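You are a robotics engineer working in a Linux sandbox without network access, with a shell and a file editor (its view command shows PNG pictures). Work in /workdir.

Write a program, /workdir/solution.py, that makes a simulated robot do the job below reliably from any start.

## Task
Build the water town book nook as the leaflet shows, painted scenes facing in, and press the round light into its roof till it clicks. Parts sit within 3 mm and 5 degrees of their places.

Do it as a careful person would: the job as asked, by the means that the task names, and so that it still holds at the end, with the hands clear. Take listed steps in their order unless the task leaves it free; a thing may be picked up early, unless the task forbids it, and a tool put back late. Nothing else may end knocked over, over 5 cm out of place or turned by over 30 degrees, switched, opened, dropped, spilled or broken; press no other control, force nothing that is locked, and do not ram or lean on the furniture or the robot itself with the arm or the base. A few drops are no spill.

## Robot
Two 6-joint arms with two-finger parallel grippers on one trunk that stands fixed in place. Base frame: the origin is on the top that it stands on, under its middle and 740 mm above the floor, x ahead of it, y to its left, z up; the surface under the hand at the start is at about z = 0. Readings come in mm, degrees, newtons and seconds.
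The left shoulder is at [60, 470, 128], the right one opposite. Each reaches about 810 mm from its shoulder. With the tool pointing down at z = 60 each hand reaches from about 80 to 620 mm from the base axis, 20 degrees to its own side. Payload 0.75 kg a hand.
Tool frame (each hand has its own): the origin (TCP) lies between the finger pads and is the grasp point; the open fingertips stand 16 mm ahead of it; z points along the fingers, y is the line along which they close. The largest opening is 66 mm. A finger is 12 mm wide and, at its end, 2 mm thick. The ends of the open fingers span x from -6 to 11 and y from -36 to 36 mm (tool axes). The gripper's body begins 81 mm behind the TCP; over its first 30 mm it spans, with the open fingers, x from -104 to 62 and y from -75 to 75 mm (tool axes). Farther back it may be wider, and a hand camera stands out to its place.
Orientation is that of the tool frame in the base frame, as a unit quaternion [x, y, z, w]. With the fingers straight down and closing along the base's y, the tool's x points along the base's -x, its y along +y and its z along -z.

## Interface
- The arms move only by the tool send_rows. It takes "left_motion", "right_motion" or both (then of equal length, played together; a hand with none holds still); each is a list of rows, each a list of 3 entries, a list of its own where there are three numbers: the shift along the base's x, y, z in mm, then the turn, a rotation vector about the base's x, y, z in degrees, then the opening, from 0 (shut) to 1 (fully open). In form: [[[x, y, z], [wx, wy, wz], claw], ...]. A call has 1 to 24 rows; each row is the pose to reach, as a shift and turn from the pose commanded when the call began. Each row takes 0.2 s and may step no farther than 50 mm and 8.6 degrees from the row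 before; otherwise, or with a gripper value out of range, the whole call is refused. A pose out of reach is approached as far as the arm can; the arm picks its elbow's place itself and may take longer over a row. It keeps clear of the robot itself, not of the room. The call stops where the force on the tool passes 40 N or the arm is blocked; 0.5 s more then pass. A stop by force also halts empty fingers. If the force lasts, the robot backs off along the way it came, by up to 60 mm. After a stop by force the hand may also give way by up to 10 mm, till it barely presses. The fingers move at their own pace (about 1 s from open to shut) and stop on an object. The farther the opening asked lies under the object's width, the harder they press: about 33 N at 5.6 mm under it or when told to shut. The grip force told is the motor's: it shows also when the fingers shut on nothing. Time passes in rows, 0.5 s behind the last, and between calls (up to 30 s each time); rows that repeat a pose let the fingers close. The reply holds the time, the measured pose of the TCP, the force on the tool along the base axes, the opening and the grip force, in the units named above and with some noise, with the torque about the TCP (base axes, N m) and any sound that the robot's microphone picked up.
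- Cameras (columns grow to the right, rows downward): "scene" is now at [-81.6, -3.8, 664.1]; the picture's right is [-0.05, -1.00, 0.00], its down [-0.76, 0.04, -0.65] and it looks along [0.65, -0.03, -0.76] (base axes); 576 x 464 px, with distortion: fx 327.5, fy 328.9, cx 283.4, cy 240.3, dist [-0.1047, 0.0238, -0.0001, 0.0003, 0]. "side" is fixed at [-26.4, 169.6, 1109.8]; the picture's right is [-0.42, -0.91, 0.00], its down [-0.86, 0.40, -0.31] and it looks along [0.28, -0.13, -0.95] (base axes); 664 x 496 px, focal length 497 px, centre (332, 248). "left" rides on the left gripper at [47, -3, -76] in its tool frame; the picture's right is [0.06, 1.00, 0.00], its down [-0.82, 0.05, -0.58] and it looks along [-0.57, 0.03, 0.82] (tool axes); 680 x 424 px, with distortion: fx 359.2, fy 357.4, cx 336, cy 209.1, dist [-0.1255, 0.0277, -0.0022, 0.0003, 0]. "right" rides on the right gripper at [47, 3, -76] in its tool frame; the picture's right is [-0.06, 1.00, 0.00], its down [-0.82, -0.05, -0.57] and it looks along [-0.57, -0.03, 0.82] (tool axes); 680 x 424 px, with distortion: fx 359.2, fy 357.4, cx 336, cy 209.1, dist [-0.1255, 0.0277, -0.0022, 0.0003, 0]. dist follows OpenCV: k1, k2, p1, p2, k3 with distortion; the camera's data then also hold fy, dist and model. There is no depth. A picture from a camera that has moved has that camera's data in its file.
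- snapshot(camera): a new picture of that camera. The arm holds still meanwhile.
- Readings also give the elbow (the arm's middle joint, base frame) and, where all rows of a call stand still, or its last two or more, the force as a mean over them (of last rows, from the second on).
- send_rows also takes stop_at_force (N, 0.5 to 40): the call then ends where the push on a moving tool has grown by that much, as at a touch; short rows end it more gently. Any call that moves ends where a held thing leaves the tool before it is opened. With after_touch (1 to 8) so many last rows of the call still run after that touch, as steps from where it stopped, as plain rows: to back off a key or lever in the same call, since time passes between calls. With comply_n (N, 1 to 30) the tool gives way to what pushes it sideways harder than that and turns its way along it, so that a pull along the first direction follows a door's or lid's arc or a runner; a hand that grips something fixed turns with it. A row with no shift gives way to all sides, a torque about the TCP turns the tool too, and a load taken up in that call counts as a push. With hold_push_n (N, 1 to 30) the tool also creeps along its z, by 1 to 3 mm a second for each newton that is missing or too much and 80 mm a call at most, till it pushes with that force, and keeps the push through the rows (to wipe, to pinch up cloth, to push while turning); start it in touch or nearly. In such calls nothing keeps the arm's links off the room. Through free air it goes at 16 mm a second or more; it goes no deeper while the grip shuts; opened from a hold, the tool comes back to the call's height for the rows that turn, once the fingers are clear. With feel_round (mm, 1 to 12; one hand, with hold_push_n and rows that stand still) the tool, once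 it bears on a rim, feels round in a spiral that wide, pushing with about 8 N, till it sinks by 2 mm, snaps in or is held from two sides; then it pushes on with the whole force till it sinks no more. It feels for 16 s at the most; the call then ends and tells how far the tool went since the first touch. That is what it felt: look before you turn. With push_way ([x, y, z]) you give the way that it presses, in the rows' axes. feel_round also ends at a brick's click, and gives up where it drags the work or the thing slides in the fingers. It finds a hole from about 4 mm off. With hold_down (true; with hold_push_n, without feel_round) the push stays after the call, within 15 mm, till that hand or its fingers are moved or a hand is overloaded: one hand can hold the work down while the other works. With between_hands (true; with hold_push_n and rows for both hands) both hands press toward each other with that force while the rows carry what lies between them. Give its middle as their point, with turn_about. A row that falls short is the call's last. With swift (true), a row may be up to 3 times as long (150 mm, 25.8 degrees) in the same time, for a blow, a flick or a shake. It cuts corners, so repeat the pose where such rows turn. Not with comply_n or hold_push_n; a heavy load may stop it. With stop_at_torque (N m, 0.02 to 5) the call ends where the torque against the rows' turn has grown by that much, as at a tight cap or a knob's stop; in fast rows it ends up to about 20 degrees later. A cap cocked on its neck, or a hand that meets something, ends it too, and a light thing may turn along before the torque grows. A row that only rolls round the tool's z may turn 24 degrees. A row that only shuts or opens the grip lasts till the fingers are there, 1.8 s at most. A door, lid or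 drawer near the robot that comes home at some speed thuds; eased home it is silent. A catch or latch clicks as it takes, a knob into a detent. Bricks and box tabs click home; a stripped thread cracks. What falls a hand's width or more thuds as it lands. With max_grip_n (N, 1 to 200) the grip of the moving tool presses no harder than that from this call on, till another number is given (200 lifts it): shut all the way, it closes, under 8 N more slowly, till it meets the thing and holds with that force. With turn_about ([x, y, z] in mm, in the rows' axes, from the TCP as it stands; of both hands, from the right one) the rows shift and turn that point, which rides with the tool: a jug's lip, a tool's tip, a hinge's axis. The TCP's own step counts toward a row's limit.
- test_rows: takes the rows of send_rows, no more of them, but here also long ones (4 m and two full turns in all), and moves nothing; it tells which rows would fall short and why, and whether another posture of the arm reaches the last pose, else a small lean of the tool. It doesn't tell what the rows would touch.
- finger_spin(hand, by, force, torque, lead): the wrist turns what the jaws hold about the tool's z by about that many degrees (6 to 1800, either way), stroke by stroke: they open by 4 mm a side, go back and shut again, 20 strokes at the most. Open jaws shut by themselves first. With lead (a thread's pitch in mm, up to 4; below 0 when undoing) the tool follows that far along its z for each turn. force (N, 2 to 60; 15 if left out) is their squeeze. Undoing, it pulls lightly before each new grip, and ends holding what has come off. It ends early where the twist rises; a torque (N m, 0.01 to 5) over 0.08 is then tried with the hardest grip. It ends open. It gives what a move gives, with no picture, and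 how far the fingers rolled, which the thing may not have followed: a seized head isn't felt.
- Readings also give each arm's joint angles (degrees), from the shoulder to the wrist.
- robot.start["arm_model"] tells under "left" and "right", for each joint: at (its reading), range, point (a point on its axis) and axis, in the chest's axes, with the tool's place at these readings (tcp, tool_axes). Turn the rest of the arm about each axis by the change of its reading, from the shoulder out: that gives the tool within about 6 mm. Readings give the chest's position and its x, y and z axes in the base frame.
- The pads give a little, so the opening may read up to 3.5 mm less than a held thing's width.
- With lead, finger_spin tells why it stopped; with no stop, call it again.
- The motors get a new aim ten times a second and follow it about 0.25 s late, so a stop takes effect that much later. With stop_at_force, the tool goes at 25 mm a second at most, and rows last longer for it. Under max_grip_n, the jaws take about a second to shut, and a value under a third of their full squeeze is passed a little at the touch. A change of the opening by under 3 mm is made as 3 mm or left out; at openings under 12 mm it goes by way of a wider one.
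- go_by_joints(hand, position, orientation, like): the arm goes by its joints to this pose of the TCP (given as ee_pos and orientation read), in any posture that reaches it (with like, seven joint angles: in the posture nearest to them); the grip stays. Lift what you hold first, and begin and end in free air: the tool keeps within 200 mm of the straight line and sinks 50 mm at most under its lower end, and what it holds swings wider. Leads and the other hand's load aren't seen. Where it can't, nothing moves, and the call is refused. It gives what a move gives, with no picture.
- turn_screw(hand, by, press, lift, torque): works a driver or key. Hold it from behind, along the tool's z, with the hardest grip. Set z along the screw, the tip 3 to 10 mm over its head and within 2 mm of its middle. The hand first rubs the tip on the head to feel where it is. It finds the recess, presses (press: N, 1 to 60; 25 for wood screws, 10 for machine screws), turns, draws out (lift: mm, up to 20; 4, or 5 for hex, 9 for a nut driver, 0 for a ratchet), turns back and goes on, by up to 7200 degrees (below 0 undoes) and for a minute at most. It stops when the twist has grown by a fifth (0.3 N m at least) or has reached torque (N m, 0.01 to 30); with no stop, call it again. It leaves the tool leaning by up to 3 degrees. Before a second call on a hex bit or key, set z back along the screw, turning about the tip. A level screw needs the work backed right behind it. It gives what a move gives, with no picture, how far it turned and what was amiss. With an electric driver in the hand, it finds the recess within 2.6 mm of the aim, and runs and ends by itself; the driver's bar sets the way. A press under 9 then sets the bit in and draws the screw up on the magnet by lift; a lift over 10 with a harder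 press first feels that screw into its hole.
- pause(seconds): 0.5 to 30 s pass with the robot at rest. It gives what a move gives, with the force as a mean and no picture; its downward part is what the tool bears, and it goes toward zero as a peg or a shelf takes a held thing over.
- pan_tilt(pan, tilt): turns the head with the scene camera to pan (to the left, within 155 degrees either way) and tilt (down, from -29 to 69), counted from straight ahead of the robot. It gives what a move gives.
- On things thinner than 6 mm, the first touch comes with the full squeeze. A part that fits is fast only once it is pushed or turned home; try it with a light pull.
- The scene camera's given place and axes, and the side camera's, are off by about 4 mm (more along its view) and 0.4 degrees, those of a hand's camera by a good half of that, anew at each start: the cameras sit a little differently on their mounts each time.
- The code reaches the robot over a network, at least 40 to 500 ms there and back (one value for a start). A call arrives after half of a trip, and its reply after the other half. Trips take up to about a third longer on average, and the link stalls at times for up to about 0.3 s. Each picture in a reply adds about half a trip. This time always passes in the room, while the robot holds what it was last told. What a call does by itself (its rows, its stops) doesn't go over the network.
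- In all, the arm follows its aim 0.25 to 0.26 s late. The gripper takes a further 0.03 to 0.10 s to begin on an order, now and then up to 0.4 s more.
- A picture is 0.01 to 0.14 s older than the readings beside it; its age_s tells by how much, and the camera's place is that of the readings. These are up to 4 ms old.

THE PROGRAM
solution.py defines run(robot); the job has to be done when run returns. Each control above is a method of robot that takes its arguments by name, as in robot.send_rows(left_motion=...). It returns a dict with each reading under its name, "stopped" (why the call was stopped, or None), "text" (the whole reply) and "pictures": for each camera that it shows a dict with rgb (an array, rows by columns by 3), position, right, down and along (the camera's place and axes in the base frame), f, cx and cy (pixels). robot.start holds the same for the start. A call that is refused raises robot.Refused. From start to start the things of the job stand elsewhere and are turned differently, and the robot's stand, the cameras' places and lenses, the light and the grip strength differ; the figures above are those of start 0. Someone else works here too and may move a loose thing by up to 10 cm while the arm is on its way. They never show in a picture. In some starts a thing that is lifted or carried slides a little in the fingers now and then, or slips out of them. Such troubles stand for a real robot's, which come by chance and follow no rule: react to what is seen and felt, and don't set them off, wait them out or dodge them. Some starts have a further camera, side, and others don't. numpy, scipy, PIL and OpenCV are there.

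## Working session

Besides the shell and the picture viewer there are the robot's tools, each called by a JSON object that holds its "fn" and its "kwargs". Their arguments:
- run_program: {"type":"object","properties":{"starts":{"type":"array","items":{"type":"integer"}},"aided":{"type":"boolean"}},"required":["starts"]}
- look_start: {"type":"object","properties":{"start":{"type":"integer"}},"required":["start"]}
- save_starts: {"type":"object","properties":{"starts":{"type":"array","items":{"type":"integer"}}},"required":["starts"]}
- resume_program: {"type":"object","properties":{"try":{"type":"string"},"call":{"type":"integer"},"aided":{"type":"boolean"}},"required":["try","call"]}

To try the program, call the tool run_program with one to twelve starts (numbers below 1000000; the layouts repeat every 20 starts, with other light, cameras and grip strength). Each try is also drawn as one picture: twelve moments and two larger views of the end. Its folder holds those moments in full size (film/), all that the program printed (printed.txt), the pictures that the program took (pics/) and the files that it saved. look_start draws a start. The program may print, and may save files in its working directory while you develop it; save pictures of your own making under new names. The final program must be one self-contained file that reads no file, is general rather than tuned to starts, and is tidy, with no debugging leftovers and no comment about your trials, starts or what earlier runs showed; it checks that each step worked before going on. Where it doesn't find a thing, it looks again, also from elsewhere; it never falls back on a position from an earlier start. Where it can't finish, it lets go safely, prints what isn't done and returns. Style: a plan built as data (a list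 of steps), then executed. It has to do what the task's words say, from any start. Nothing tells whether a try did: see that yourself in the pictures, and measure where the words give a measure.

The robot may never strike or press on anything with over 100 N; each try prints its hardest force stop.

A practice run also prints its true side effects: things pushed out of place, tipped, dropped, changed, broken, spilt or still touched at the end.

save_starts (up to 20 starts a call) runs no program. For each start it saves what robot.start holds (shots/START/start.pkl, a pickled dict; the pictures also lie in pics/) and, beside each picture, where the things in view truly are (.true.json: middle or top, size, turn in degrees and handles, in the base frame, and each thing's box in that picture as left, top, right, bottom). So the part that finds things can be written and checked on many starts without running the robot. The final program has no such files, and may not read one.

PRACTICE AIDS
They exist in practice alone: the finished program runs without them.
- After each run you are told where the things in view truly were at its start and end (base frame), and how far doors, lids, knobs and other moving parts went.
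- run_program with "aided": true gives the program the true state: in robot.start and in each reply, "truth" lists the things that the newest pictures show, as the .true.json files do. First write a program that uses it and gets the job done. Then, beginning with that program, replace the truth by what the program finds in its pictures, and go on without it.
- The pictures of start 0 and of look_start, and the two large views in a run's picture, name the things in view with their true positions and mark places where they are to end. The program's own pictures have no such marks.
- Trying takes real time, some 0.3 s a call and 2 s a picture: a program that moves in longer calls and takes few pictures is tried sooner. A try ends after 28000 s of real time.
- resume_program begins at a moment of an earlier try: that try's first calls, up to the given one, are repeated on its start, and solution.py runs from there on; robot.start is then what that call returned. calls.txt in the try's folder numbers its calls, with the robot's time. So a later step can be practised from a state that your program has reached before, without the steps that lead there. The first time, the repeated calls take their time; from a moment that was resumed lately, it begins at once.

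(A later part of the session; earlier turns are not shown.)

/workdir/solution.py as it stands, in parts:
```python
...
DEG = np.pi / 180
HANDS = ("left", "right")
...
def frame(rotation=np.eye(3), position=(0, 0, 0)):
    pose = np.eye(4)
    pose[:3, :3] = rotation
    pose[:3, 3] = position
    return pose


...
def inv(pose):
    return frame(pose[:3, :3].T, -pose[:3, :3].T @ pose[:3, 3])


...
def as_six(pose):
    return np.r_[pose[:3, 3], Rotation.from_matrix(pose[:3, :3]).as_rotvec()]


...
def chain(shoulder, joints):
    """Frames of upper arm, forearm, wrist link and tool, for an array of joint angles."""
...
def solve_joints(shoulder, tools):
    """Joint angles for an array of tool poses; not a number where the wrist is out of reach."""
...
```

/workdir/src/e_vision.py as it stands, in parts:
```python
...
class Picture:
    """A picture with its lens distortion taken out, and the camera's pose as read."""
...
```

```bash
cd /workdir && cat dev/mfit.py dev/x2.py dev/truth.py dev/sheet.py dev/crop.py; cat dev/k3.py dev/k4.py; cat solution.py | tail -80
```

```text
import sys,pickle; sys.path.insert(0,'/workdir/dev')
for f in ['src/a_geom.py','src/b_kin.py','dev/pal0.py','src/c_shape.py','src/e_vision.py']: exec(open('/workdir/'+f).read())
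from sheet import snaps,sheet
from scipy.spatial import cKDTree
np.set_printoptions(suppress=True,linewidth=200,precision=2)
A=snaps('004_start0');B=snaps('004_start3');C=snaps('004_start1')
GA,GB=(1.33,1.22,1.22),(1,1,1)
def pic(e,g): return Picture(e[3]['pictures'][e[1]],g)
def tpose(e,name,h,S=None):
    for x in (S or [e]):
        for t in x[3]['truth']:
            if t['name']==name: return shift(*t['centre'])@turn('z',t['yaw']+90)@shift(z=-h/2)
def aim(sight,u,span=50):
    sc,d=slide(sight,span); p=sight.picture
    u.pose=u.pose@turn('y',-np.arctan(d[0]/p.focal)/DEG)@turn('x',np.arctan(d[1]/p.focal)/DEG); u.guess=u.pose.copy(); return sc
def draw(sights,z=2,box=None,gamma=.7):
    p=sights[0].picture; im=(255*np.clip(p.rgb/255.,0,1)**gamma).astype(np.uint8)[:,:,::-1]
    E=[s.edges(3000) for s in sights]; px=np.vstack([e.pixels for e in E])
    if box is None: box=400
    lo,hi=E[0].pixels.min(0)-10,E[0].pixels.max(0)+10; z=box/(hi-lo).max(); c=(lo+hi)/2
    M=np.array([[-z,0,box/2+z*c[0]],[0,-z,box/2+z*c[1]]])
    out=cv2.warpAffine(np.ascontiguousarray(im),M,(box,box),flags=cv2.INTER_CUBIC)
    for e in E:
        o,s=e.evidence(p,3); good=(s*np.exp(-.5*o**2)).max(1)
        for u,g in zip(e.pixels@M[:,:2].T+M[:,2],good): cv2.circle(out,(int(round(u[0])),int(round(u[1]))),1,(0,255,0) if g>.25 else (255,0,255),-1)
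    return out
def refine(build,P,free,views,iters=6,prior=1.5,reach=4):
    """views: list of (sight, [unknowns]); sight.shape is replaced"""
    P=dict(P); P0=dict(P)
    for it in range(iters):
        sh=build(P); alt=[]
        for k in free:
            Q=dict(P); Q[k]+=.25; s2=build(Q); t=cKDTree(np.c_[s2.points,3*np.abs(s2.along),2*s2.faces.sum(1)]); d,j=t.query(np.c_[sh.points,3*np.abs(sh.along),2*sh.faces.sum(1)])
            v=s2.points[j]-sh.points; v-=s2.along[j]*(v*s2.along[j]).sum(1)[:,None]; v[np.linalg.norm(v,axis=1)>.8]=0; alt.append(v/.25)
        alt=np.array(alt); tree=cKDTree(sh.points)
        H=np.eye(len(free))/prior**2; g=-np.array([P[k]-P0[k] for k in free])/prior**2
        for s,us in views:
            s.shape=sh; fit([s],us,(reach,3)); e=s.edges(1500); J=s.slopes(e,us)
            T=inv(links_of(s.camera)[0])@links_of(s.links)[0]; idx=tree.query(apply(inv(T),e.points))[1]
            K=np.einsum('knj,nj->nk',alt[:,idx],e.lever@T[:3,:3])
            o,st=e.evidence(s.picture,reach+1); wd=2.5 if it<iters//2 else 1.2
            ch=st*np.exp(-.5*(o/wd)**2); tot=ch.sum(1); w=e.weight/8*tot/(tot+.12)/.5; r=(ch*o).sum(1)/(tot+1e-9)
            F=np.linalg.inv(J.T@(w[:,None]*J)+np.diag(np.concatenate([1/np.diag(u.doubt) for u in us]))); KJ=K.T@(w[:,None]*J)
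            H+=K.T@(w[:,None]*K)-KJ@F@KJ.T; g+=K.T@(w*r)
        d=np.linalg.solve(H,g)
        for k,x in zip(free,d): P[k]+=np.clip(1.3*x,-1,1)
    sh=build(P)
    for s,us in views: s.shape=sh; fit([s],us,(4,3))
    sd=np.sqrt(np.diag(np.linalg.inv(H)))
    print(' '.join(f'{k}={P[k]:.2f}({e:.2f})' for k,e in zip(free,sd))); print('match',np.array([s.match for s,_ in views]))
    return P
def views_of(shape,items,span=50,mm=6,deg=3):
    V=[]
    for e,g,T in items:
        p=pic(e,g); c=Unknown(p.read,1,1); s=Sight(p,[c],shape,[T]); sc=aim(s,c,span)
        u=Unknown(T@shift(*shape.middle),mm,deg); s=Sight(p,[c.pose],shape,[u,shift(*-shape.middle)]); fit([s],[u],(12,8,4,3)); V.append((s,[u]))
    return V
def plinth(P):
    up=(0,0,1); M=[]
    for x in (P['far'],-P['near']): M.append((rectangle((x-P['sw']/2,x+P['sw']/2),2*P['el'],0),up,'dark','any'))
    for y in (P['side'],-P['side']): M.append((rectangle(2*P['sl'],(y-P['sw']/2,y+P['sw']/2),0),up,'dark','paving'))
    for n,c in(('g','green'),('r','red'),('o','orange'),('y','yellow'),('b1','paving'),('b2','paving')):
        at=(P[n+'x'],P[n+'y']); M.append((rectangle(P['hw'],P['hw'],0)+(*at,0),up,'dark',c))
        if c!='paving': M.append((circle(P['dr'],0,24,at),up,c,'any'))
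    return Shape([(block(180,124,(-22,0)),'any')],M,spacing=3)
PP=dict(far=78,near=78,sw=8.2,el=38.3,side=50,sl=60.6,gx=47,gy=26,rx=52,ry=-27,ox=-40,oy=4,yx=-46,yy=-31,b1x=4,b1y=30,b2x=4,b2y=-30,hw=11.25,dr=11.1)
SH={'left':np.array([60,470,128.]),'right':np.array([60,-470,128.])}
MOUNT={'right':frame(Rotation.from_rotvec(np.array([-26.85,-28.52,90.22])*DEG).as_matrix(),(46.6,3,-76)),'left':frame(Rotation.from_rotvec(np.array([-28.11,-26.45,83.65])*DEG).as_matrix(),(46.6,-3,-76))}

def colours(V,acc=None):
    acc={} if acc is None else acc
    for s,_ in V:
        e=s.edges(1500); names=list(PAINT)
        c=look_up(s.picture.colours,(e.pixels-3*e.normals)[:,None])[:,0]*255
        for k in set(e.inside): acc.setdefault(names[k],[]).append(np.median(c[e.inside==k],0))
    for k,v in acc.items(): print('   ',k,np.round(v).astype(int).tolist())
import pickle
LOG=[]
SH={'left':np.array([60,470,128.]),'right':np.array([60,-470,128.])}
def reading(rep,h): return frame(Rotation.from_quat(rep[h+'_orientation']).as_matrix(),rep[h+'_ee_pos'])
GS=[(0,s*y,z,r) for s in(-1,1) for y,z,r in[(35,8,10),(38,-10,13),(42,-35,18),(45,-62,24)]]+[(0,y,-108,40) for y in(-48,0,48)]+[(-82,0,-104,34),(-50,0,-115,28),(47,0,-80,24),(0,0,-160,42),(0,0,-200,48)]
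GS=np.array(GS,float)
def spheres(h,Q):
    U,F,W,T=chain(SH[h],np.atleast_2d(Q))
    def ap(T,p): return np.einsum('nij,kj->nki',T[:,:3,:3],p)+T[:,None,:3,3]
    fa=np.array([[0,0,z] for z in range(0,300,45)],float); ua=np.array([[0,0,z] for z in range(120,330,60)],float)
    return np.concatenate([ap(T,GS[:,:3]),ap(F,fa),ap(U,ua)],1),np.r_[GS[:,3],[45]*len(fa),[45]*len(ua)]
class World:
    def __init__(s,truth):
        s.B=[]
        for t in truth:
            if t['name']=='nook kit board':
                c=t['centre']; s.B.append((shift(c[0],c[1],4),np.array([150,420,5.]))); s.B.append((shift(340,c[1]-147,28),np.array([20,60,28.]))); continue
            sz=np.array(t['size'],float); T=shift(*t['centre'])@turn('z',t['yaw'])
            if t['tilt']>45: sz=np.array([sz[2],sz[2],sz[0]])
            s.B.append((T,sz/2))
        s.B.append((shift(-30,0,350),np.array([70,45,400.])))
        s.Ti=np.array([inv(b[0]) for b in s.B]); s.H=np.array([b[1] for b in s.B])
    def clear(s,h,Q,qo):
        P,r=spheres(h,Q)
        L=np.einsum('bij,nkj->nkbi',s.Ti[:,:3,:3],P)+s.Ti[:,:3,3]
        d=(np.linalg.norm(np.maximum(np.abs(L)-s.H,0),axis=-1).min(-1)-r).min(-1)
        d=np.minimum(d,(P[...,2]-r).min(-1))
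        Po,ro=spheres(OTHER[h],qo)
        d2=(np.linalg.norm(P[:,:,None]-Po[0],axis=-1)-r[:,None]-ro).min((1,2))-10
        return np.minimum(d,d2)
WT=np.array([600,550,400,200,220,110.])
def line(a,b,step=12):
    n=max(1,int(np.ceil(np.abs((b-a)*WT).max()/step))); return a+(b-a)*np.linspace(0,1,n+1)[1:,None]
def route(W,h,a,b,qo,m=14):
    m=min(m,W.clear(h,a,qo)[0]-1,W.clear(h,b,qo)[0]-1)
    ok=lambda x,y:W.clear(h,line(x,y),qo).min()>m
    if ok(a,b): return [b]
    best=None
    for k in range(300):
        v=[]
        for q in (a,b):
            T=chain(SH[h],q)[3]; v.append(solve_joints(SH[h],shift(*(RNG.normal(size=3)*[40,40,50]+[-15,0,90]))@T))
        if min(joint_room(np.array(v)))<0: continue
        if ok(a,v[0]) and ok(v[1],b) and ok(*v): return v+[b]
    return None
class Arm:
    def __init__(s, robot, hand,W):
        s.r=robot; s.h=hand; s.T=reading(robot.start,hand); s.c=1.0; s.rep=robot.start; s.W=W
    @property
    def q(s): return solve_joints(SH[s.h],s.T)
    def rows(s,Ts,c=None,**kw):
        c=s.c if c is None else c
        rows=[[[float(x) for x in T[:3,3]-s.T[:3,3]],[float(x) for x in Rotation.from_matrix(T[:3,:3]@s.T[:3,:3].T).as_rotvec()/DEG],c] for T in Ts]
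        s.rep=rep=s.r.send_rows(**{s.h+'_motion':rows},**kw); s.T=Ts[-1]; s.c=c
        LOG.append(('move',s.h,s.T.copy(),{k:v for k,v in rep.items() if k not in('pictures','truth')}))
        extra=[l for l in rep['text'].split('\n') if not l.startswith(('clock','left_','right_','chest','head','left joints','right joints'))]
        if extra or rep['stopped']:
            print('!!',extra,rep['stopped']); s.T=reading(rep,s.h)
        return rep
    def go(s,qb,c=None):
        path=route(s.W,s.h,s.q,qb,s.o.q)
        if path is None: print('no route'); return False
        Ts=[]; a=s.q
        for b in path:
            st=40
            while True:
                seg=list(chain(SH[s.h],np.r_[[a],line(a,b,st)])[3])
                if all(gap(x,y)[0]<45 and gap(x,y)[1]<8.3 for x,y in zip(seg,seg[1:])): break
                st*=.9
            Ts+=seg[1:]+[seg[-1]]; a=b
        for i in range(0,len(Ts),24): s.rows(Ts[i:i+24],c)
        return True
    def snap(s,tag='',cam=None):
        cam=cam or s.h
        rep=s.r.snapshot(camera=cam)
        LOG.append(('snap',cam,tag,rep)); return rep
    def look(s,tag,P,az,el,dist,snap=True):
        """camera looks along azimuth az, el degrees below the horizon"""
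        best=None
        for dd in (0,20,40,70,100):
          C=[]
          for off in (16,22,28):
            for roll in range(-180,180,10):
              for da,de in((0,0),(8,0),(-8,0),(0,8),(0,-6),(16,6),(-16,6)):
                V=shift(*P)@turn('z',az+da)@turn('y',el+de-90)@DOWN@turn('z',roll)@shift(z=-dist-dd)
                C.append((V@turn('y',off)@shift(-47,0,76),abs(roll)*.05+abs(da)+abs(de)+abs(off-22)*.3))
          Q=solve_joints(SH[s.h],np.array([c[0] for c in C])); cost=np.array([c[1] for c in C])
          k=np.flatnonzero(joint_room(Q)>0)
          if len(k): k=k[s.W.clear(s.h,Q[k],s.o.q)>16]
          if len(k):
              best=Q[k[np.argmin(cost[k]+np.abs(Q[k]-s.q).sum(1))]]; break
        if best is None: print(tag,az,el,'no view'); return
        if s.go(best):
            if snap: s.snap(tag)
            print(tag,az,el,dist+dd,(best/DEG).round(),(reading(s.rep,s.h)[:3,3]-s.T[:3,3]).round(1),s.rep['clock'])
def setup(robot):
    W=World(robot.start['truth']); L=Arm(robot,'left',W); Rr=Arm(robot,'right',W); L.o=Rr; Rr.o=L
    return L,Rr,{t['name']:np.array(t['centre']) for t in robot.start['truth']}
def park(A): A.go(solve_joints(SH[A.h],shift(200,380*(1 if A.h=='left' else -1),300)@turn('z',-30 if A.h=='left' else 30)@DOWN))
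def save(): pickle.dump(LOG,open('log.pkl','wb'))
import json,glob
def truth(s):
    d={}
    for f in glob.glob(f'/workdir/shots/{s}/pics/*.true.json'):
        for t in json.load(open(f))['things']: d[t['name']]=t
    return d
if __name__=='__main__':
    T=[truth(s) for s in range(20)]
    names=[]
    for t in T:
        for n in t:
            if n not in names: names.append(n)
    for n in names:
        print(n)
        for s,t in enumerate(T):
            if n in t:
                x=t[n]; print('  ',s,x['centre'],x['size'],x['yaw'],x['tilt'],x['foot_top_z'], {k:v for k,v in x.items() if k not in ('name','centre','size','yaw','tilt','foot_top_z','box')})
import sys,pickle,cv2,numpy as np
def snaps(run):
    L=pickle.load(open(f'/workdir/runs/{run}/log.pkl','rb'))
    return [e for e in L if e[0]=='snap']
def sheet(ims,cols,out,labels=None):
    ims=[np.ascontiguousarray(i) for i in ims]
    h=max(i.shape[0] for i in ims); w=max(i.shape[1] for i in ims)
    rows=(len(ims)+cols-1)//cols
    S=np.zeros((rows*h,cols*w,3),np.uint8)
    for k,i in enumerate(ims):
        if labels: cv2.putText(i,str(labels[k]),(4,16),0,0.5,(0,255,255),1)
        S[k//cols*h:k//cols*h+i.shape[0],k%cols*w:k%cols*w+i.shape[1]]=i
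    cv2.imwrite(out,S)
if __name__=='__main__':
    S=snaps(sys.argv[1]); idx=[int(a) for a in sys.argv[3:]]
    sheet([S[i][3]['pictures'][S[i][1]]['rgb'][::-1,::-1,::-1] for i in idx],int(sys.argv[2]),'/workdir/v/a.png',[f'{i} {S[i][2]}' for i in idx])
import sys; sys.path.insert(0,'/workdir/dev')
from sheet import *
# crop run cols zoom size idx... : crop round the look-at point
S=snaps(sys.argv[1]); cols=int(sys.argv[2]); z=float(sys.argv[3]); n=int(sys.argv[4]); idx=[int(a) for a in sys.argv[5:]]
ims=[]
for i in idx:
    im=S[i][3]['pictures'][S[i][1]]['rgb'][:,:,::-1]
    cy=max(n//2,125); c=im[cy-n//2:cy+n//2,336-n//2:336+n//2][::-1,::-1]
    c=(255*(c/255.)**0.75).astype(np.uint8)
    ims.append(cv2.resize(c,None,fx=z,fy=z,interpolation=cv2.INTER_CUBIC))
sheet(ims,cols,'/workdir/v/a.png',[f'{i} {S[i][2]}' for i in idx])
import pickle,sys
for f in ['src/a_geom.py','src/b_kin.py']: exec(open('/workdir/'+f).read())
np.set_printoptions(suppress=True,linewidth=250,precision=2)
SH={'left':np.array([60,470,128.]),'right':np.array([60,-470,128.])}
L=pickle.load(open('runs/005_start1/log.pkl','rb'))
M=[e for e in L if e[0]=='move'][-45*6:]
h=M[0][1]; print(h,len(M))
for j in range(6):
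    E=M[j*45:j*45+45]
    qc=np.array([solve_joints(SH[h],e[2]) for e in E])/DEG
    qm=np.array([solve_joints(SH[h],frame(Rotation.from_quat(e[3][h+'_orientation']).as_matrix(),e[3][h+'_ee_pos'])) for e in E])/DEG
    print(j,'got',(qm[:,j]-qc[0,j]).round(2))
print(M[5][3]['text'])
print(np.diff([e[3]['clock'] for e in M[:10]]))
L=pickle.load(open('runs/005_start0/log.pkl','rb'))
M=L[-6*32:]
h=M[0][1]
for j in range(6):
    E=M[j*32:j*32+32]
    qc=np.array([solve_joints(SH[h],e[2]) for e in E])/DEG
    qm=np.array([solve_joints(SH[h],frame(Rotation.from_quat(e[3][h+'_orientation']).as_matrix(),e[3][h+'_ee_pos'])) for e in E])/DEG
    print(j,(qm[:,j]-qc[16,j]).round(2))
import pickle,sys
for f in ['src/a_geom.py','src/b_kin.py']: exec(open('/workdir/'+f).read())
np.set_printoptions(suppress=True,linewidth=250,precision=3)
SH={'left':np.array([60,470,128.]),'right':np.array([60,-470,128.])}
def jac(h,q):
    U,F,W,T=chain(SH[h],q); ax=[np.array([0,0,1.]),U[:3,1],F[:3,1],F[:3,2],W[:3,1],T[:3,2]]; pt=[SH[h],SH[h],F[:3,3],W[:3,3],W[:3,3],T[:3,3]]
    return np.array([np.r_[np.cross(a,T[:3,3]-p)/1000,a] for a,p in zip(ax,pt)]).T
def grav(h,q):
    U,F,W,T=chain(SH[h],q); ax=[U[:3,1],F[:3,1],F[:3,2],W[:3,1]]
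    lev=lambda a,p,c:np.cross(c-p,[0,0,-1])@a/1000
    cs=[(SH[h]+F[:3,3])/2,(F[:3,3]+W[:3,3])/2,W[:3,3]+100*T[:3,2]]; m=[.8,.8,.9]
    return np.array([0,sum(mm*lev(ax[0],SH[h],c) for mm,c in zip(m,cs)),sum(mm*lev(ax[1],F[:3,3],c) for mm,c in zip(m[1:],cs[1:])),m[2]*lev(ax[2],W[:3,3],cs[2]),m[2]*lev(ax[3],W[:3,3],cs[2]),0])*9.81
for run,n in(('004_start0',999),('004_start3',999),('004_start1',999),('005_start1',999),('005_start0',999)):
    L=pickle.load(open(f'runs/{run}/log.pkl','rb')); D=[]; last={}
    for e in L:
        if e[0]!='move': continue
        h=e[1]; r=e[3]; qc=solve_joints(SH[h],e[2]); qm=solve_joints(SH[h],frame(Rotation.from_quat(r[h+'_orientation']).as_matrix(),r[h+'_ee_pos']))
        tau=jac(h,qm).T@np.r_[r[h+'_wrist_force'],r[h+'_torque']]
        D.append((h,(qc-qm)/DEG,tau,grav(h,qm)))
    h=max(HANDS,key=lambda h:sum(d[0]==h for d in D)); D=[d for d in D if d[0]==h]
    u,tau,g=(np.array([d[k] for d in D]) for k in(1,2,3)); print(run,h,len(D))
    for j in range(6):
        X=np.c_[u[:,j],g[:,j],np.ones(len(u))]; c=np.linalg.lstsq(X,tau[:,j],rcond=None)[0]
        print('  ',j,'kp',round(c[0]/DEG,1),'g',c[1].round(3),'c',c[2].round(2),'res',(X@c-tau[:,j]).std().round(3),'tau sd',tau[:,j].std().round(3),'u',np.percentile(u[:,j],[5,25,50,75,95]),'grange',g[:,j].min().round(1),g[:,j].max().round(1))
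class Arm:
    def __init__(s, robot, hand,W):
        s.r=robot; s.h=hand; s.T=reading(robot.start,hand); s.c=1.0; s.rep=robot.start; s.W=W
    @property
    def q(s): return solve_joints(SH[s.h],s.T)
    def rows(s,Ts,c=None,**kw):
        c=s.c if c is None else c
        rows=[[[float(x) for x in T[:3,3]-s.T[:3,3]],[float(x) for x in Rotation.from_matrix(T[:3,:3]@s.T[:3,:3].T).as_rotvec()/DEG],c] for T in Ts]
        s.rep=rep=s.r.send_rows(**{s.h+'_motion':rows},**kw); s.T=Ts[-1]; s.c=c
        LOG.append(('move',s.h,s.T.copy(),{k:v for k,v in rep.items() if k not in('pictures','truth')}))
        extra=[l for l in rep['text'].split('\n') if not l.startswith(('clock','left_','right_','chest','head','left joints','right joints'))]
        if extra or rep['stopped']:
            print('!!',extra,rep['stopped']); s.T=reading(rep,s.h)
        return rep
    def go(s,qb,c=None):
        path=route(s.W,s.h,s.q,qb,s.o.q)
        if path is None: print('no route'); return False
        Ts=[]; a=s.q
        for b in path:
            st=40
            while True:
                seg=list(chain(SH[s.h],np.r_[[a],line(a,b,st)])[3])
                if all(gap(x,y)[0]<45 and gap(x,y)[1]<8.3 for x,y in zip(seg,seg[1:])): break
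                st*=.9
            Ts+=seg[1:]+[seg[-1]]; a=b
        for i in range(0,len(Ts),24): s.rows(Ts[i:i+24],c)
        return True
    def snap(s,tag='',cam=None):
        cam=cam or s.h
        rep=s.r.snapshot(camera=cam)
        LOG.append(('snap',cam,tag,rep)); return rep
    def look(s,tag,P,az,el,dist,snap=True):
        """camera looks along azimuth az, el degrees below the horizon"""
        best=None
        for dd in (0,20,40,70,100):
          C=[]
          for off in (16,22,28):
            for roll in range(-180,180,10):
              for da,de in((0,0),(8,0),(-8,0),(0,8),(0,-6),(16,6),(-16,6)):
                V=shift(*P)@turn('z',az+da)@turn('y',el+de-90)@DOWN@turn('z',roll)@shift(z=-dist-dd)
                C.append((V@turn('y',off)@shift(-47,0,76),abs(roll)*.05+abs(da)+abs(de)+abs(off-22)*.3))
          Q=solve_joints(SH[s.h],np.array([c[0] for c in C])); cost=np.array([c[1] for c in C])
          k=np.flatnonzero(joint_room(Q)>0)
          if len(k): k=k[s.W.clear(s.h,Q[k],s.o.q)>16]
          if len(k):
              best=Q[k[np.argmin(cost[k]+np.abs(Q[k]-s.q).sum(1))]]; break
        if best is None: print(tag,az,el,'no view'); return
        if s.go(best):
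            if snap: s.snap(tag)
            print(tag,az,el,dist+dd,(best/DEG).round(),(reading(s.rep,s.h)[:3,3]-s.T[:3,3]).round(1),s.rep['clock'])
def setup(robot):
    W=World(robot.start['truth']); L=Arm(robot,'left',W); Rr=Arm(robot,'right',W); L.o=Rr; Rr.o=L
    return L,Rr,{t['name']:np.array(t['centre']) for t in robot.start['truth']}
def park(A): A.go(solve_joints(SH[A.h],shift(200,380*(1 if A.h=='left' else -1),300)@turn('z',-30 if A.h=='left' else 30)@DOWN))
def save(): pickle.dump(LOG,open('log.pkl','wb'))
def run(robot):
    L,Rr,P=setup(robot)
    k=int(P['red pagoda'][0])
    A=Rr if k in(375,392) else L
    park(A.o)
    h=A.h
    T=shift(330,-35,140)@turn('z',20 if h=='right' else -40)@turn('y',-15)@DOWN
    A.go(solve_joints(SH[h],T))
    q0=A.q
    def pause(t):
        rep=robot.pause(seconds=t); LOG.append(('pause',h,A.T.copy(),{k:v for k,v in rep.items() if k not in('pictures','truth')}))
    for i in range(6): pause(0.5)
    pause(5);pause(5)
    if k in(375,408):
        for j in range(6):
            for d in (1.5,1.6,1.7,2.0,0,-0.1,-0.2,-0.5):
                q=q0.copy(); q[j]+=d*DEG
                A.rows([chain(SH[h],q)[3]])
                for i in range(3): pause(0.5)
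    else:
        for j in range(6):
            for d in list(np.arange(0,1.6,0.08))+list(np.arange(1.6,-0.4,-0.08)):
                q=q0.copy(); q[j]+=d*DEG
                A.rows([chain(SH[h],q)[3]]*2)
    save()
```

View /workdir/start0/pics/000_scene.png

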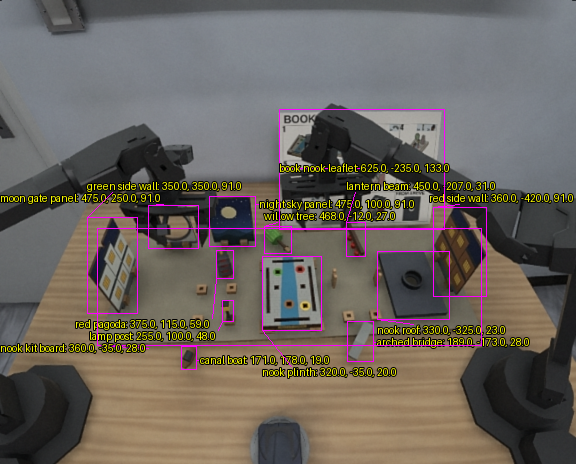

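View /workdir/start0/pics/000_side.png

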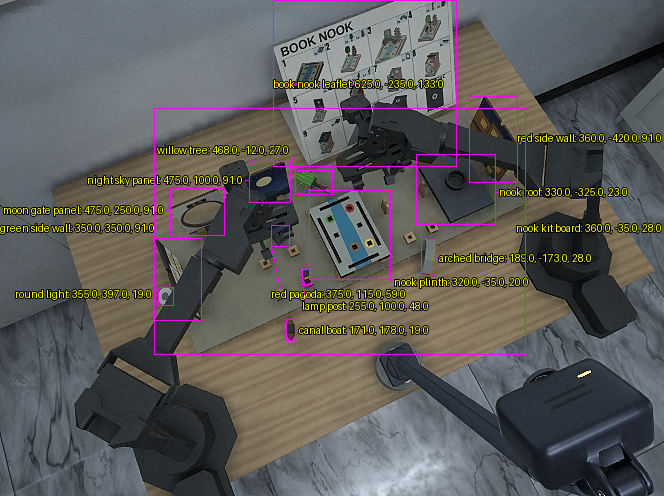

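```bash
cd /workdir && python dev/truth.py | head -60; ls shots/0 shots/0/pics shots/1/pics; cat shots/0/pics/*scene*.true.json | head -60
```

```text
red pagoda
   0 [375.0, 115.0, 59.0] [34.0, 34.0, 100.0] -77.0 0 [9.0, 109.0] {}
   1 [392.0, 271.0, 59.0] [34.0, 34.0, 100.0] -80.0 0 [9.0, 109.0] {}
   2 [425.0, 85.0, 59.0] [34.0, 34.0, 100.0] 135.0 0 [9.0, 109.0] {}
   3 [408.0, 68.0, 59.0] [34.0, 34.0, 100.0] 61.0 0 [9.0, 109.0] {}
   4 [300.0, 402.0, 59.0] [34.0, 34.0, 100.0] -81.0 0 [9.0, 109.0] {}
   5 [408.0, 114.0, 59.0] [34.0, 34.0, 100.0] 1.0 0 [9.0, 109.0] {}
   6 [408.0, 188.0, 59.0] [34.0, 34.0, 100.0] -96.0 0 [9.0, 109.0] {}
   7 [302.0, 291.0, 59.0] [34.0, 34.0, 100.0] 51.0 0 [9.0, 109.0] {}
   8 [368.0, 129.0, 59.0] [34.0, 34.0, 100.0] -70.0 0 [9.0, 109.0] {}
   9 [468.0, -85.0, 59.0] [34.0, 34.0, 100.0] 132.0 0 [9.0, 109.0] {}
   10 [427.0, 71.0, 59.0] [34.0, 34.0, 100.0] 24.0 0 [9.0, 109.0] {}
   11 [398.0, 160.0, 59.0] [34.0, 34.0, 100.0] 136.0 0 [9.0, 109.0] {}
   12 [444.0, -42.0, 59.0] [34.0, 34.0, 100.0] -161.0 0 [9.0, 109.0] {}
   13 [324.0, 132.0, 59.0] [34.0, 34.0, 100.0] -25.0 0 [9.0, 109.0] {}
   14 [303.0, 91.0, 59.0] [34.0, 34.0, 100.0] 28.0 0 [9.0, 109.0] {}
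   15 [518.0, 245.0, 50.0] [34.0, 34.0, 100.0] -148.0 0 [0.0, 100.0] {}
   16 [518.0, 267.0, 50.0] [34.0, 34.0, 100.0] -126.0 0 [0.0, 100.0] {}
   17 [312.0, 59.0, 59.0] [34.0, 34.0, 100.0] -176.0 0 [9.0, 109.0] {}
   18 [484.0, -19.0, 59.0] [34.0, 34.0, 100.0] -20.0 0 [9.0, 109.0] {}
   19 [399.0, 95.0, 59.0] [34.0, 34.0, 100.0] 70.0 0 [9.0, 109.0] {}
willow tree
   0 [468.0, -12.0, 27.0] [36.0, 36.0, 96.0] 126.0 91 [5.0, 50.0] {}
   1 [613.0, 444.0, 18.0] [36.0, 36.0, 96.0] 24.0 91 [-7.0, 44.0] {}
   2 [440.0, -68.0, 27.0] [36.0, 36.0, 96.0] -10.0 91 [2.0, 53.0] {}
   3 [368.0, 255.0, 27.0] [36.0, 36.0, 96.0] 36.0 91 [8.0, 46.0] {}
   4 [605.0, 204.0, 18.0] [36.0, 36.0, 96.0] 175.0 91 [-5.0, 42.0] {}
   5 [360.0, 282.0, 27.0] [36.0, 36.0, 96.0] 46.0 91 [8.0, 46.0] {}
   6 [365.0, 300.0, 27.0] [36.0, 36.0, 96.0] 28.0 91 [8.0, 46.0] {}
   7 [390.0, 216.0, 27.0] [36.0, 36.0, 96.0] 95.0 91 [8.0, 46.0] {}
   8 [398.0, 266.0, 27.0] [36.0, 36.0, 96.0] -167.0 91 [4.0, 51.0] {}
   9 [623.0, 199.0, 18.0] [36.0, 36.0, 96.0] -177.0 91 [-8.0, 44.0] {}
   10 [333.0, 213.0, 27.0] [36.0, 36.0, 96.0] 146.0 91 [5.0, 50.0] {}
   11 [481.0, 344.0, 27.0] [36.0, 36.0, 96.0] -130.0 91 [8.0, 46.0] {}
   12 [359.0, 136.0, 28.0] [36.0, 36.0, 96.0] 36.0 92 [8.0, 48.0] {}
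   13 [365.0, 212.0, 27.0] [36.0, 36.0, 96.0] 94.0 91 [8.0, 46.0] {}
   14 [462.0, -11.0, 27.0] [36.0, 36.0, 96.0] -42.0 91 [3.0, 52.0] {}
   15 [409.0, 205.0, 27.0] [36.0, 36.0, 96.0] 57.0 91 [8.0, 46.0] {}
   16 [355.0, 313.0, 27.0] [36.0, 36.0, 96.0] 95.0 91 [8.0, 46.0] {}
   17 [424.0, 81.0, 27.0] [36.0, 36.0, 96.0] -160.0 91 [8.0, 46.0] {}
   18 [334.0, 125.0, 27.0] [36.0, 36.0, 96.0] -124.0 91 [5.0, 48.0] {}
   19 [399.0, 162.0, 27.0] [36.0, 36.0, 96.0] -78.0 91 [8.0, 46.0] {}
lamp post
   0 [255.0, 100.0, 48.0] [15.0, 15.0, 78.0] -90.0 0 [9.0, 87.0] {}
   1 [255.0, 100.0, 48.0] [15.0, 15.0, 78.0] -90.0 0 [9.0, 87.0] {}
   2 [255.0, 100.0, 48.0] [15.0, 15.0, 78.0] -90.0 0 [9.0, 87.0] {}
   3 [255.0, 100.0, 48.0] [15.0, 15.0, 78.0] -90.0 0 [9.0, 87.0] {}
   4 [255.0, 200.0, 48.0] [15.0, 15.0, 78.0] -90.0 0 [9.0, 87.0] {}
   5 [255.0, 100.0, 48.0] [15.0, 15.0, 78.0] -90.0 0 [9.0, 87.0] {}
   6 [255.0, 100.0, 48.0] [15.0, 15.0, 78.0] -90.0 0 [9.0, 87.0] {}
   7 [255.0, 100.0, 48.0] [15.0, 15.0, 78.0] -90.0 0 [9.0, 87.0] {}
   8 [255.0, 150.0, 48.0] [15.0, 15.0, 78.0] -90.0 0 [9.0, 87.0] {}
   9 [255.0, 50.0, 48.0] [15.0, 15.0, 78.0] -90.0 0 [9.0, 87.0] {}
   10 [255.0, 100.0, 48.0] [15.0, 15.0, 78.0] -90.0 0 [9.0, 87.0] {}
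   11 [255.0, 100.0, 48.0] [15.0, 15.0, 78.0] -90.0 0 [9.0, 87.0] {}
   12 [255.0, 100.0, 48.0] [15.0, 15.0, 78.0] -90.0 0 [9.0, 87.0] {}
   13 [255.0, 100.0, 48.0] [15.0, 15.0, 78.0] -90.0 0 [9.0, 87.0] {}
   14 [255.0, 100.0, 48.0] [15.0, 15.0, 78.0] -90.0 0 [9.0, 87.0] {}
   15 [255.0, 100.0, 48.0] [15.0, 15.0, 78.0] -90.0 0 [9.0, 87.0] {}
   16 [255.0, 200.0, 48.0] [15.0, 15.0, 78.0] -90.0 0 [9.0, 87.0] {}
shots/0:
pics
start.pkl

shots/0/pics:
000_left.json
000_left.png
000_left.true.json
000_right.json
000_right.png
000_right.true.json
000_scene.json
000_scene.png
000_scene.true.json
000_side.json
000_side.png
000_side.true.json

shots/1/pics:
000_left.json
000_left.png
000_left.true.json
000_right.json
000_right.png
000_right.true.json
000_scene.json
000_scene.png
000_scene.true.json
000_side.json
000_side.png
000_side.true.json
{"time_s": 0.0, "things": [{"name": "red pagoda", "centre": [375.0, 115.0, 59.0], "size": [34.0, 34.0, 100.0], "yaw": -77.0, "tilt": 0, "foot_top_z": [9.0, 109.0], "box": [216, 250, 233, 278]}, {"name": "willow tree", "centre": [468.0, -12.0, 27.0], "size": [36.0, 36.0, 96.0], "yaw": 126.0, "tilt": 91, "foot_top_z": [5.0, 50.0], "box": [264, 226, 291, 253]}, {"name": "lamp post", "centre": [255.0, 100.0, 48.0], "size": [15.0, 15.0, 78.0], "yaw": -90.0, "tilt": 0, "foot_top_z": [9.0, 87.0], "box": [222, 300, 233, 321]}, {"name": "canal boat", "centre": [171.0, 178.0, 19.0], "size": [18.0, 44.0, 37.0], "yaw": -112.0, "tilt": 0, "foot_top_z": [0.0, 37.0], "box": [181, 346, 196, 369]}, {"name": "arched bridge", "centre": [189.0, -173.0, 28.0], "size": [80.0, 20.0, 46.0], "yaw": -34.0, "tilt": 9, "foot_top_z": [-1.0, 56.0], "box": [347, 321, 373, 361]}, {"name": "night sky panel", "centre": [475.0, 100.0, 91.0], "size": [105.0, 5.0, 164.0], "yaw":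 -90.0, "tilt": 0, "foot_top_z": [9.0, 173.0], "box": [209, 196, 255, 246]}, {"name": "moon gate panel", "centre": [475.0, 250.0, 91.0], "size": [105.0, 5.0, 164.0], "yaw": -90.0, "tilt": 0, "foot_top_z": [9.0, 173.0], "box": [148, 205, 198, 248]}, {"name": "green side wall", "centre": [350.0, 350.0, 91.0], "size": [5.0, 150.0, 164.0], "yaw": -90.0, "tilt": 0, "foot_top_z": [9.0, 173.0], "box": [87, 217, 137, 313]}, {"name": "red side wall", "centre": [360.0, -420.0, 91.0], "size": [5.0, 150.0, 164.0], "yaw": 90.0, "tilt": 0, "foot_top_z": [9.0, 173.0], "box": [433, 207, 486, 296]}, {"name": "lantern beam", "centre": [450.0, -207.0, 31.0], "size": [105.0, 15.0, 44.0], "yaw": 10.0, "tilt": 0, "foot_top_z": [9.0, 53.0], "box": [346, 222, 365, 256]}, {"name": "nook roof", "centre": [330.0, -325.0, 23.0], "size": [119.0, 175.0, 28.0], "yaw": -90.0, "tilt": 0, "foot_top_z": [9.0, 37.0], "box": [377, 251, 449, 319]}, {"name": "round light", "centre": [355.0, 397.0, 19.0], "size": [40.0, 40.0, 26.0], "yaw": -25.0, "tilt": 21, "foot_top_z": [-3.0, 41.0]}, {"name": "nook plinth", "centre": [320.0, -35.0, 20.0], "size": [124.0, 180.0, 22.0], "yaw": -90.0, "tilt": 0, "foot_top_z": [9.0, 31.0], "box": [262, 256, 321, 330]}, {"name": "nook kit board", "centre": [360.0, -35.0, 28.0], "size": [840.0, 300.0, 56.0], "yaw": -90.0, "tilt": 0, "foot_top_z": [0.0, 56.0], "box": [97, 228, 481, 345]}, {"name": "book nook leaflet", "centre": [625.0, -235.0, 133.0], "size": [420.0, 193.0, 265.0], "yaw": -90.0, "tilt": 0, "foot_top_z": [0.0, 265.0], "box": [279, 109, 444, 229]}]}Traceback (most recent call last):
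  File "/workdir/dev/truth.py", line 17, in <module>
    x=t[n]; print('  ',s,x['centre'],x['size'],x['yaw'],x['tilt'],x['foot_top_z'], {k:v for k,v in x.items() if k not in ('name','centre','size','yaw','tilt','foot_top_z','box')})
            ~~~~~^^^^^^^^^^^^^^^^^^^^^^^^^^^^^^^^^^^^^^^^^^^^^^^^^^^^^^^^^^^^^^^^^^^^^^^^^^^^^^^^^^^^^^^^^^^^^^^^^^^^^^^^^^^^^^^^^^^^^^^^^^^^^^^^^^^^^^^^^^^^^^^^^^^^^^^^^^^^^^^^^^
BrokenPipeError: [Errno 32] Broken pipe
```

```bash
cd /workdir && df -h . | tail -1; python -c "
import pickle
s=pickle.load(open('shots/0/start.pkl','rb'))
print(list(s.keys())); print({k:list(v.keys()) for k,v in s['pictures'].items()}); print(s['text'][:1500])
"; ls runs/004_start0 runs/004_start0/pics | head -30; head -8 runs/004_start0/calls.txt; cat runs/004_start0/pics/$(ls runs/004_start0/pics | grep json | sed -n 8p); cat dev/m9.py dev/m8.py
```

```text
/dev/vda        252G  1.7G   80G   3% /
['stopped', 'text', 'clock', 'left_ee_pos', 'left_orientation', 'left_wrist_force', 'left_torque', 'left_gripper_width', 'left_grip_force', 'left_joint angles', 'left_elbow', 'right_ee_pos', 'right_orientation', 'right_wrist_force', 'right_torque', 'right_gripper_width', 'right_grip_force', 'right_joint angles', 'right_elbow', 'chest position', 'chest axes', 'head pan, tilt', 'pictures', 'arm_model']
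{'scene': ['position', 'right', 'down', 'along', 'f', 'cx', 'cy', 'fy', 'dist', 'model', 'age_s', 'rgb'], 'right': ['position', 'right', 'down', 'along', 'f', 'cx', 'cy', 'fy', 'dist', 'model', 'age_s', 'rgb'], 'left': ['position', 'right', 'down', 'along', 'f', 'cx', 'cy', 'fy', 'dist', 'model', 'age_s', 'rgb'], 'side': ['position', 'right', 'down', 'along', 'f', 'cx', 'cy', 'age_s', 'rgb']}
clock: 0.0
left_ee_pos: [310.3, 168.9, 226.6]
left_orientation: [0.002, 1.0, 0.009, -0.007]
left_wrist_force: [-1.1, 0.5, -0.3]
left_torque: [-0.03, -0.01, 0.0]
left_gripper_width: 66.0
left_grip_force: 0.0
left_joint angles: [50.3, 7.1, 0.0, 81.4, 0.0, 92.8, 50.0]
left_elbow: [121.1, 395.9, 417.9]
right_ee_pos: [338.3, -94.0, 225.6]
right_orientation: [-0.004, 1.0, -0.008, -0.006]
right_wrist_force: [-0.2, 0.5, -1.1]
right_torque: [0.0, -0.03, 0.0]
right_gripper_width: 66.0
right_grip_force: 0.2
right_joint angles: [53.5, 23.8, 0.0, 57.3, 0.1, 100.1, 53.0]
right_elbow: [165.1, -328.8, 379.0]
chest position: [0.2, 0.0, 127.9]
chest axes: [[1.0, 0.0004, 0.0], [-0.0004, 1.0, 0.0], [0.0, 0.0, 1.0]]
head pan, tilt: [-2.7, 49.3]
runs/004_start0:
calls.txt
film
film.png
log.pkl
pics
printed.txt
solution.py

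runs/004_start0/pics:
000_left.json
000_left.png
000_right.json
000_right.png
000_scene.json
000_scene.png
000_side.json
000_side.png
003_right.json
003_right.png
006_right.json
006_right.png
008_right.json
008_right.png
011_right.json
011_right.png
013_right.json
013_right.png
016_right.json
016_right.png
1 2.8 s send_rows
2 4.8 s send_rows
3 4.8 s snapshot
4 8.0 s send_rows
5 8.1 s snapshot
6 11.4 s send_rows
7 11.5 s snapshot
8 16.2 s send_rows
{"position": [395.6, -115.9, 221.8], "right": [-0.7458, -0.6641, 0.0524], "down": [-0.4548, 0.5651, 0.6883], "along": [-0.4867, 0.4895, -0.7236], "f": 359.2, "cx": 336.0, "cy": 209.1, "fy": 357.4, "dist": [-0.1255, 0.0277, -0.0022, 0.0003, 0], "model": "radial", "age_s": 0.048}exec(open('/workdir/dev/mfit.py').read())
from truth import truth
# back-project picked pixels of the start pictures: leaflet corners, table's far edge, mast
st=pickle.load(open('shots/0/start.pkl','rb'))
ims=[]
for s in (0,4,9):
    st=pickle.load(open(f'shots/{s}/start.pkl','rb'))
    for cam in('scene','side'):
        if cam not in st['pictures']: continue
        p=Picture(st['pictures'][cam]); im=np.ascontiguousarray((255*(p.rgb/255.)**.7).astype(np.uint8)[:,:,::-1])
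        def line(a,b,c=(0,255,255)):
            u=p.pixels(apply(inv(p.read),[a,b])).round().astype(int); cv2.line(im,tuple(u[0].tolist()),tuple(u[1].tolist()),c,1)
        L=np.array(truth(s)['book nook leaflet']['centre'])*(1,1,0)-(96.5,0,0)
        for x,z in[(0,0),(110,265),(193,0)]: line(L+(x,-210,z),L+(x,210,z))
        for y in(-210,210): line(L+(0,y,0),L+(110,y,265))
        for x in(700,800): line((x,-700,0),(x,700,0),(255,0,255))
        for c,r in(((-10,0),62),((60,470),105),((60,-470),105)):
            C_=circle(r,0,24,c)
            for a,b in zip(C_,np.roll(C_,1,0)): line(a,b,(0,255,0))
        ims.append(im)
sheet(ims[:3],3,'v/b.png')
exec(open('/workdir/dev/mfit.py').read())
T=shift(320,-35,31); sh=plinth(PP)
def ortho(p,cam,z,k=1.6):
    X,Y=np.meshgrid(np.arange(220,-140,-1/k),np.arange(440,-440,-1/k),indexing='ij')
    u=p.pixels(apply(inv(cam)@T,np.stack([X,Y,np.full_like(X,z-31)],-1))).astype(np.float32)
    im=cv2.remap(np.ascontiguousarray(p.rgb[:,:,::-1]),u,None,cv2.INTER_CUBIC); im=(255*(im/255.)**.7).astype(np.uint8)
    for x in range(-100,201,50): cv2.line(im,(0,int((220-x)*k)),(2000,int((220-x)*k)),(255,0,255),1); cv2.putText(im,str(x),(0,int((220-x)*k)),0,.4,(0,255,255))
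    for y in range(-400,401,50): cv2.line(im,(int((440-y)*k),0),(int((440-y)*k),2000),(255,0,255),1); cv2.putText(im,str(y),(int((440-y)*k),12),0,.4,(0,255,255))
    return im
ims=[]
for s,cam,z in((0,'side',15),(3,'scene',9)):
    st=pickle.load(open(f'shots/{s}/start.pkl','rb')); p=Picture(st['pictures'][cam],(1.1,1.1,1.1))
    c=Unknown(p.read,1,1); S=Sight(p,[c],sh,[T]); aim(S,c,10); c=Unknown(c.pose,3,.3); S=Sight(p,[c],sh,[T]); fit([S],[c],(3,3)); print(S.match)
    ims.append(ortho(p,c.pose,z))
sheet(ims,1,'v/b.png')
```

```bash
cd /workdir && cat > dev/build.py <<'E'
import sys,glob
def source(files=None):
    return ''.join(open(f).read() for f in sorted(glob.glob('/workdir/src/*.py'))).rstrip('\n')+'\n'
if __name__=='__main__':
    s=source()
    for f in sys.argv[1:]: s+='\n\n'+open('/workdir/dev/'+f+'.py').read()
    open('/workdir/solution.py','w').write(s); compile(s,'solution.py','exec'); print(len(s.split('\n')),'lines')
E
cat > /tmp/t.py <<'E'
import sys,pickle; sys.path.insert(0,'/workdir/dev')
import build; exec(build.source())
np.set_printoptions(suppress=True,linewidth=200,precision=2)
for s in range(20):
    st=pickle.load(open(f'/workdir/shots/{s}/start.pkl','rb')); out=[]
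    for h in HANDS:
        T=frame(Rotation.from_quat(st[h+'_orientation']).as_matrix(),st[h+'_ee_pos']); p=Picture(st['pictures'][h])
        d=as_six(inv(MOUNTS[h])@inv(T)@p.read); d[3:]/=DEG
        q=solve_joints(SHOULDERS[h],T); e=chain(SHOULDERS[h],q)[1][:3,3]-st[h+'_elbow']
        out+=[d,e]
    print(s,*out,st['left_ee_pos'],st['right_ee_pos'],st['head pan, tilt'],round(st['pictures']['left']['f']),round(st['pictures']['scene']['f']))
E
python /tmp/t.py
```

```text
0 [ 0.18  0.03  0.24  0.02 -0.03 -0.03] [0.37 0.1  0.52] [-1.12  0.15  0.61  0.02  0.04  0.02] [-0.73 -0.2  -0.35] [310.3, 168.9, 226.6] [338.3, -94.0, 225.6] [-2.7, 49.3] 359 328
1 [-0.05 -0.42 -0.4   0.01 -0.14 -0.02] [-0.15  0.16 -0.11] [-0.53 -0.93 -0.78 -0.02 -0.09 -0.01] [-0.56  0.12 -0.41] [294.1, 299.1, 331.4] [346.0, -59.4, 224.5] [-2.4, 62.1] 359 288
2 [-0.17  0.04  0.01 -0.04 -0.07 -0.12] [ 0.39 -0.43  0.61] [-0.85 -0.41  0.35 -0.11 -0.11  0.05] [-0.55  0.37 -0.35] [312.8, 165.5, 279.5] [312.5, -164.5, 267.7] [-3.0, 49.7] 359 267
3 [ 0.58 -0.84 -0.32 -0.    0.05 -0.04] [-0.35 -0.31 -0.06] [ 1.05  0.02 -0.02  0.06 -0.07  0.05] [-0.08  0.69  0.07] [364.3, 203.8, 227.0] [320.6, -145.3, 226.3] [-2.2, 49.0] 359 299
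4 [-0.34 -0.71 -0.36 -0.02 -0.01  0.01] [0.02 0.11 0.51] [-0.43 -1.49 -0.79 -0.04 -0.   -0.08] [-0.64 -0.7   0.91] [376.9, 360.3, 227.7] [287.2, -16.0, 224.5] [6.2, 51.6] 359 276
5 [0.07 0.11 0.2  0.14 0.   0.  ] [ 0.47 -0.04  0.4 ] [-1.46  0.    0.25  0.1   0.05 -0.01] [-0.62 -0.02  0.28] [287.2, 207.4, 313.2] [345.3, -63.0, 224.6] [-1.7, 53.3] 359 285
6 [-0.16 -0.87 -0.71  0.09  0.04  0.  ] [-0.13 -0.22  0.13] [ 0.46 -1.37 -0.95  0.04  0.03 -0.04] [-0.15 -0.31 -0.34] [301.0, 186.6, 275.5] [326.4, -132.8, 253.4] [-5.8, 56.2] 359 260
7 [ 0.57 -0.47 -0.32  0.01  0.01 -0.14] [0.18 0.44 0.31] [ 1.15 -0.26  0.39 -0.03 -0.02 -0.08] [ 0.27 -0.16 -0.15] [315.0, 161.4, 263.5] [338.9, -93.4, 226.0] [-4.5, 59.1] 359 271
8 [ 0.33 -0.92 -0.51 -0.04  0.04  0.11] [-0.09  0.44 -0.24] [ 1.17 -0.74 -0.06  0.   -0.02  0.15] [ 0.25 -0.74 -0.02] [370.5, 275.1, 227.1] [345.1, -69.4, 225.2] [-1.9, 54.9] 359 314
9 [-0.28 -0.17 -0.39  0.02  0.   -0.17] [ 0.62  0.12 -0.38] [-1.29 -0.9  -0.24  0.01  0.    0.04] [0.58 0.04 0.63] [322.1, 145.9, 226.4] [310.0, -168.3, 226.9] [-6.9, 59.1] 359 298
10 [ 0.03 -0.03  0.22  0.11  0.04 -0.08] [-0.1  -0.41 -0.09] [-0.93 -0.43 -0.05  0.04  0.03  0.06] [-0.1  -0.01 -0.07] [304.6, 180.0, 273.9] [344.3, -72.5, 225.6] [-5.8, 55.4] 359 290
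11 [ 0.47 -0.81 -0.3  -0.1   0.09 -0.04] [-0.52 -0.18  0.24] [ 0.72 -0.46 -0.37 -0.08  0.16 -0.02] [ 0.22 -0.09 -0.  ] [344.7, 294.2, 267.0] [344.4, -74.0, 224.9] [-3.1, 57.0] 359 306
12 [-0.13 -0.56 -0.18  0.03 -0.02 -0.08] [-0.09 -0.45 -0.11] [-0.37 -1.35 -0.46 -0.08  0.15  0.03] [ 0.08 -0.28 -0.28] [339.6, 96.2, 225.2] [317.6, -151.9, 226.3] [-6.7, 53.1] 359 272
13 [ 0.53  0.1   0.08  0.05 -0.01 -0.1 ] [-0.34  0.05  0.  ] [-0.85  0.07  0.28 -0.03  0.05  0.03] [ 0.25  0.09 -0.08] [288.5, 206.2, 294.9] [345.7, -62.3, 225.0] [-2.6, 46.1] 359 327
14 [-0.44 -0.21 -0.17 -0.02  0.1  -0.1 ] [ 0.41  0.46 -0.31] [-1.35 -0.92 -0.38 -0.03  0.14 -0.09] [ 0.1  -0.4   0.19] [316.7, 156.8, 226.6] [321.9, -142.0, 226.5] [-1.8, 53.7] 359 255
15 [ 0.26  0.14  0.34  0.1  -0.04 -0.06] [-0.35 -0.05  0.29] [-0.94  0.12  0.56  0.07 -0.04  0.13] [-0.31  0.3  -0.04] [373.6, 302.0, 227.8] [343.9, -72.5, 225.1] [-3.2, 61.2] 359 341
16 [-0.07  0.14 -0.04 -0.06 -0.03 -0.02] [ 0.07 -0.03  0.47] [-1.12 -0.32  0.15 -0.09 -0.06 -0.02] [-0.2  -0.56 -0.2 ] [370.3, 266.6, 227.1] [344.0, -72.0, 225.1] [12.0, 54.5] 359 256
17 [ 0.44 -0.33  0.25 -0.11  0.05 -0.01] [ 0.19 -0.2   0.51] [-0.02  0.2   0.71 -0.12  0.13  0.05] [ 0.17  0.54 -0.12] [334.7, 250.6, 263.8] [344.0, -71.3, 225.3] [-4.6, 47.4] 359 331
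18 [-0.09 -0.47 -0.22  0.12  0.01  0.03] [-0.13 -0.37  0.09] [-0.23 -1.35 -0.47 -0.01  0.1   0.05] [0.28 0.13 0.33] [362.8, 206.7, 226.6] [343.7, -73.4, 247.5] [1.1, 47.9] 359 285
19 [ 0.16  0.3   0.09 -0.1   0.   -0.04] [-0.44 -0.05  0.74] [-1.18  0.2   0.29 -0.15 -0.05  0.04] [ 0.3  -0.41 -0.05] [331.6, 254.9, 259.7] [279.0, -68.8, 266.3] [-3.3, 48.5] 359 327
```

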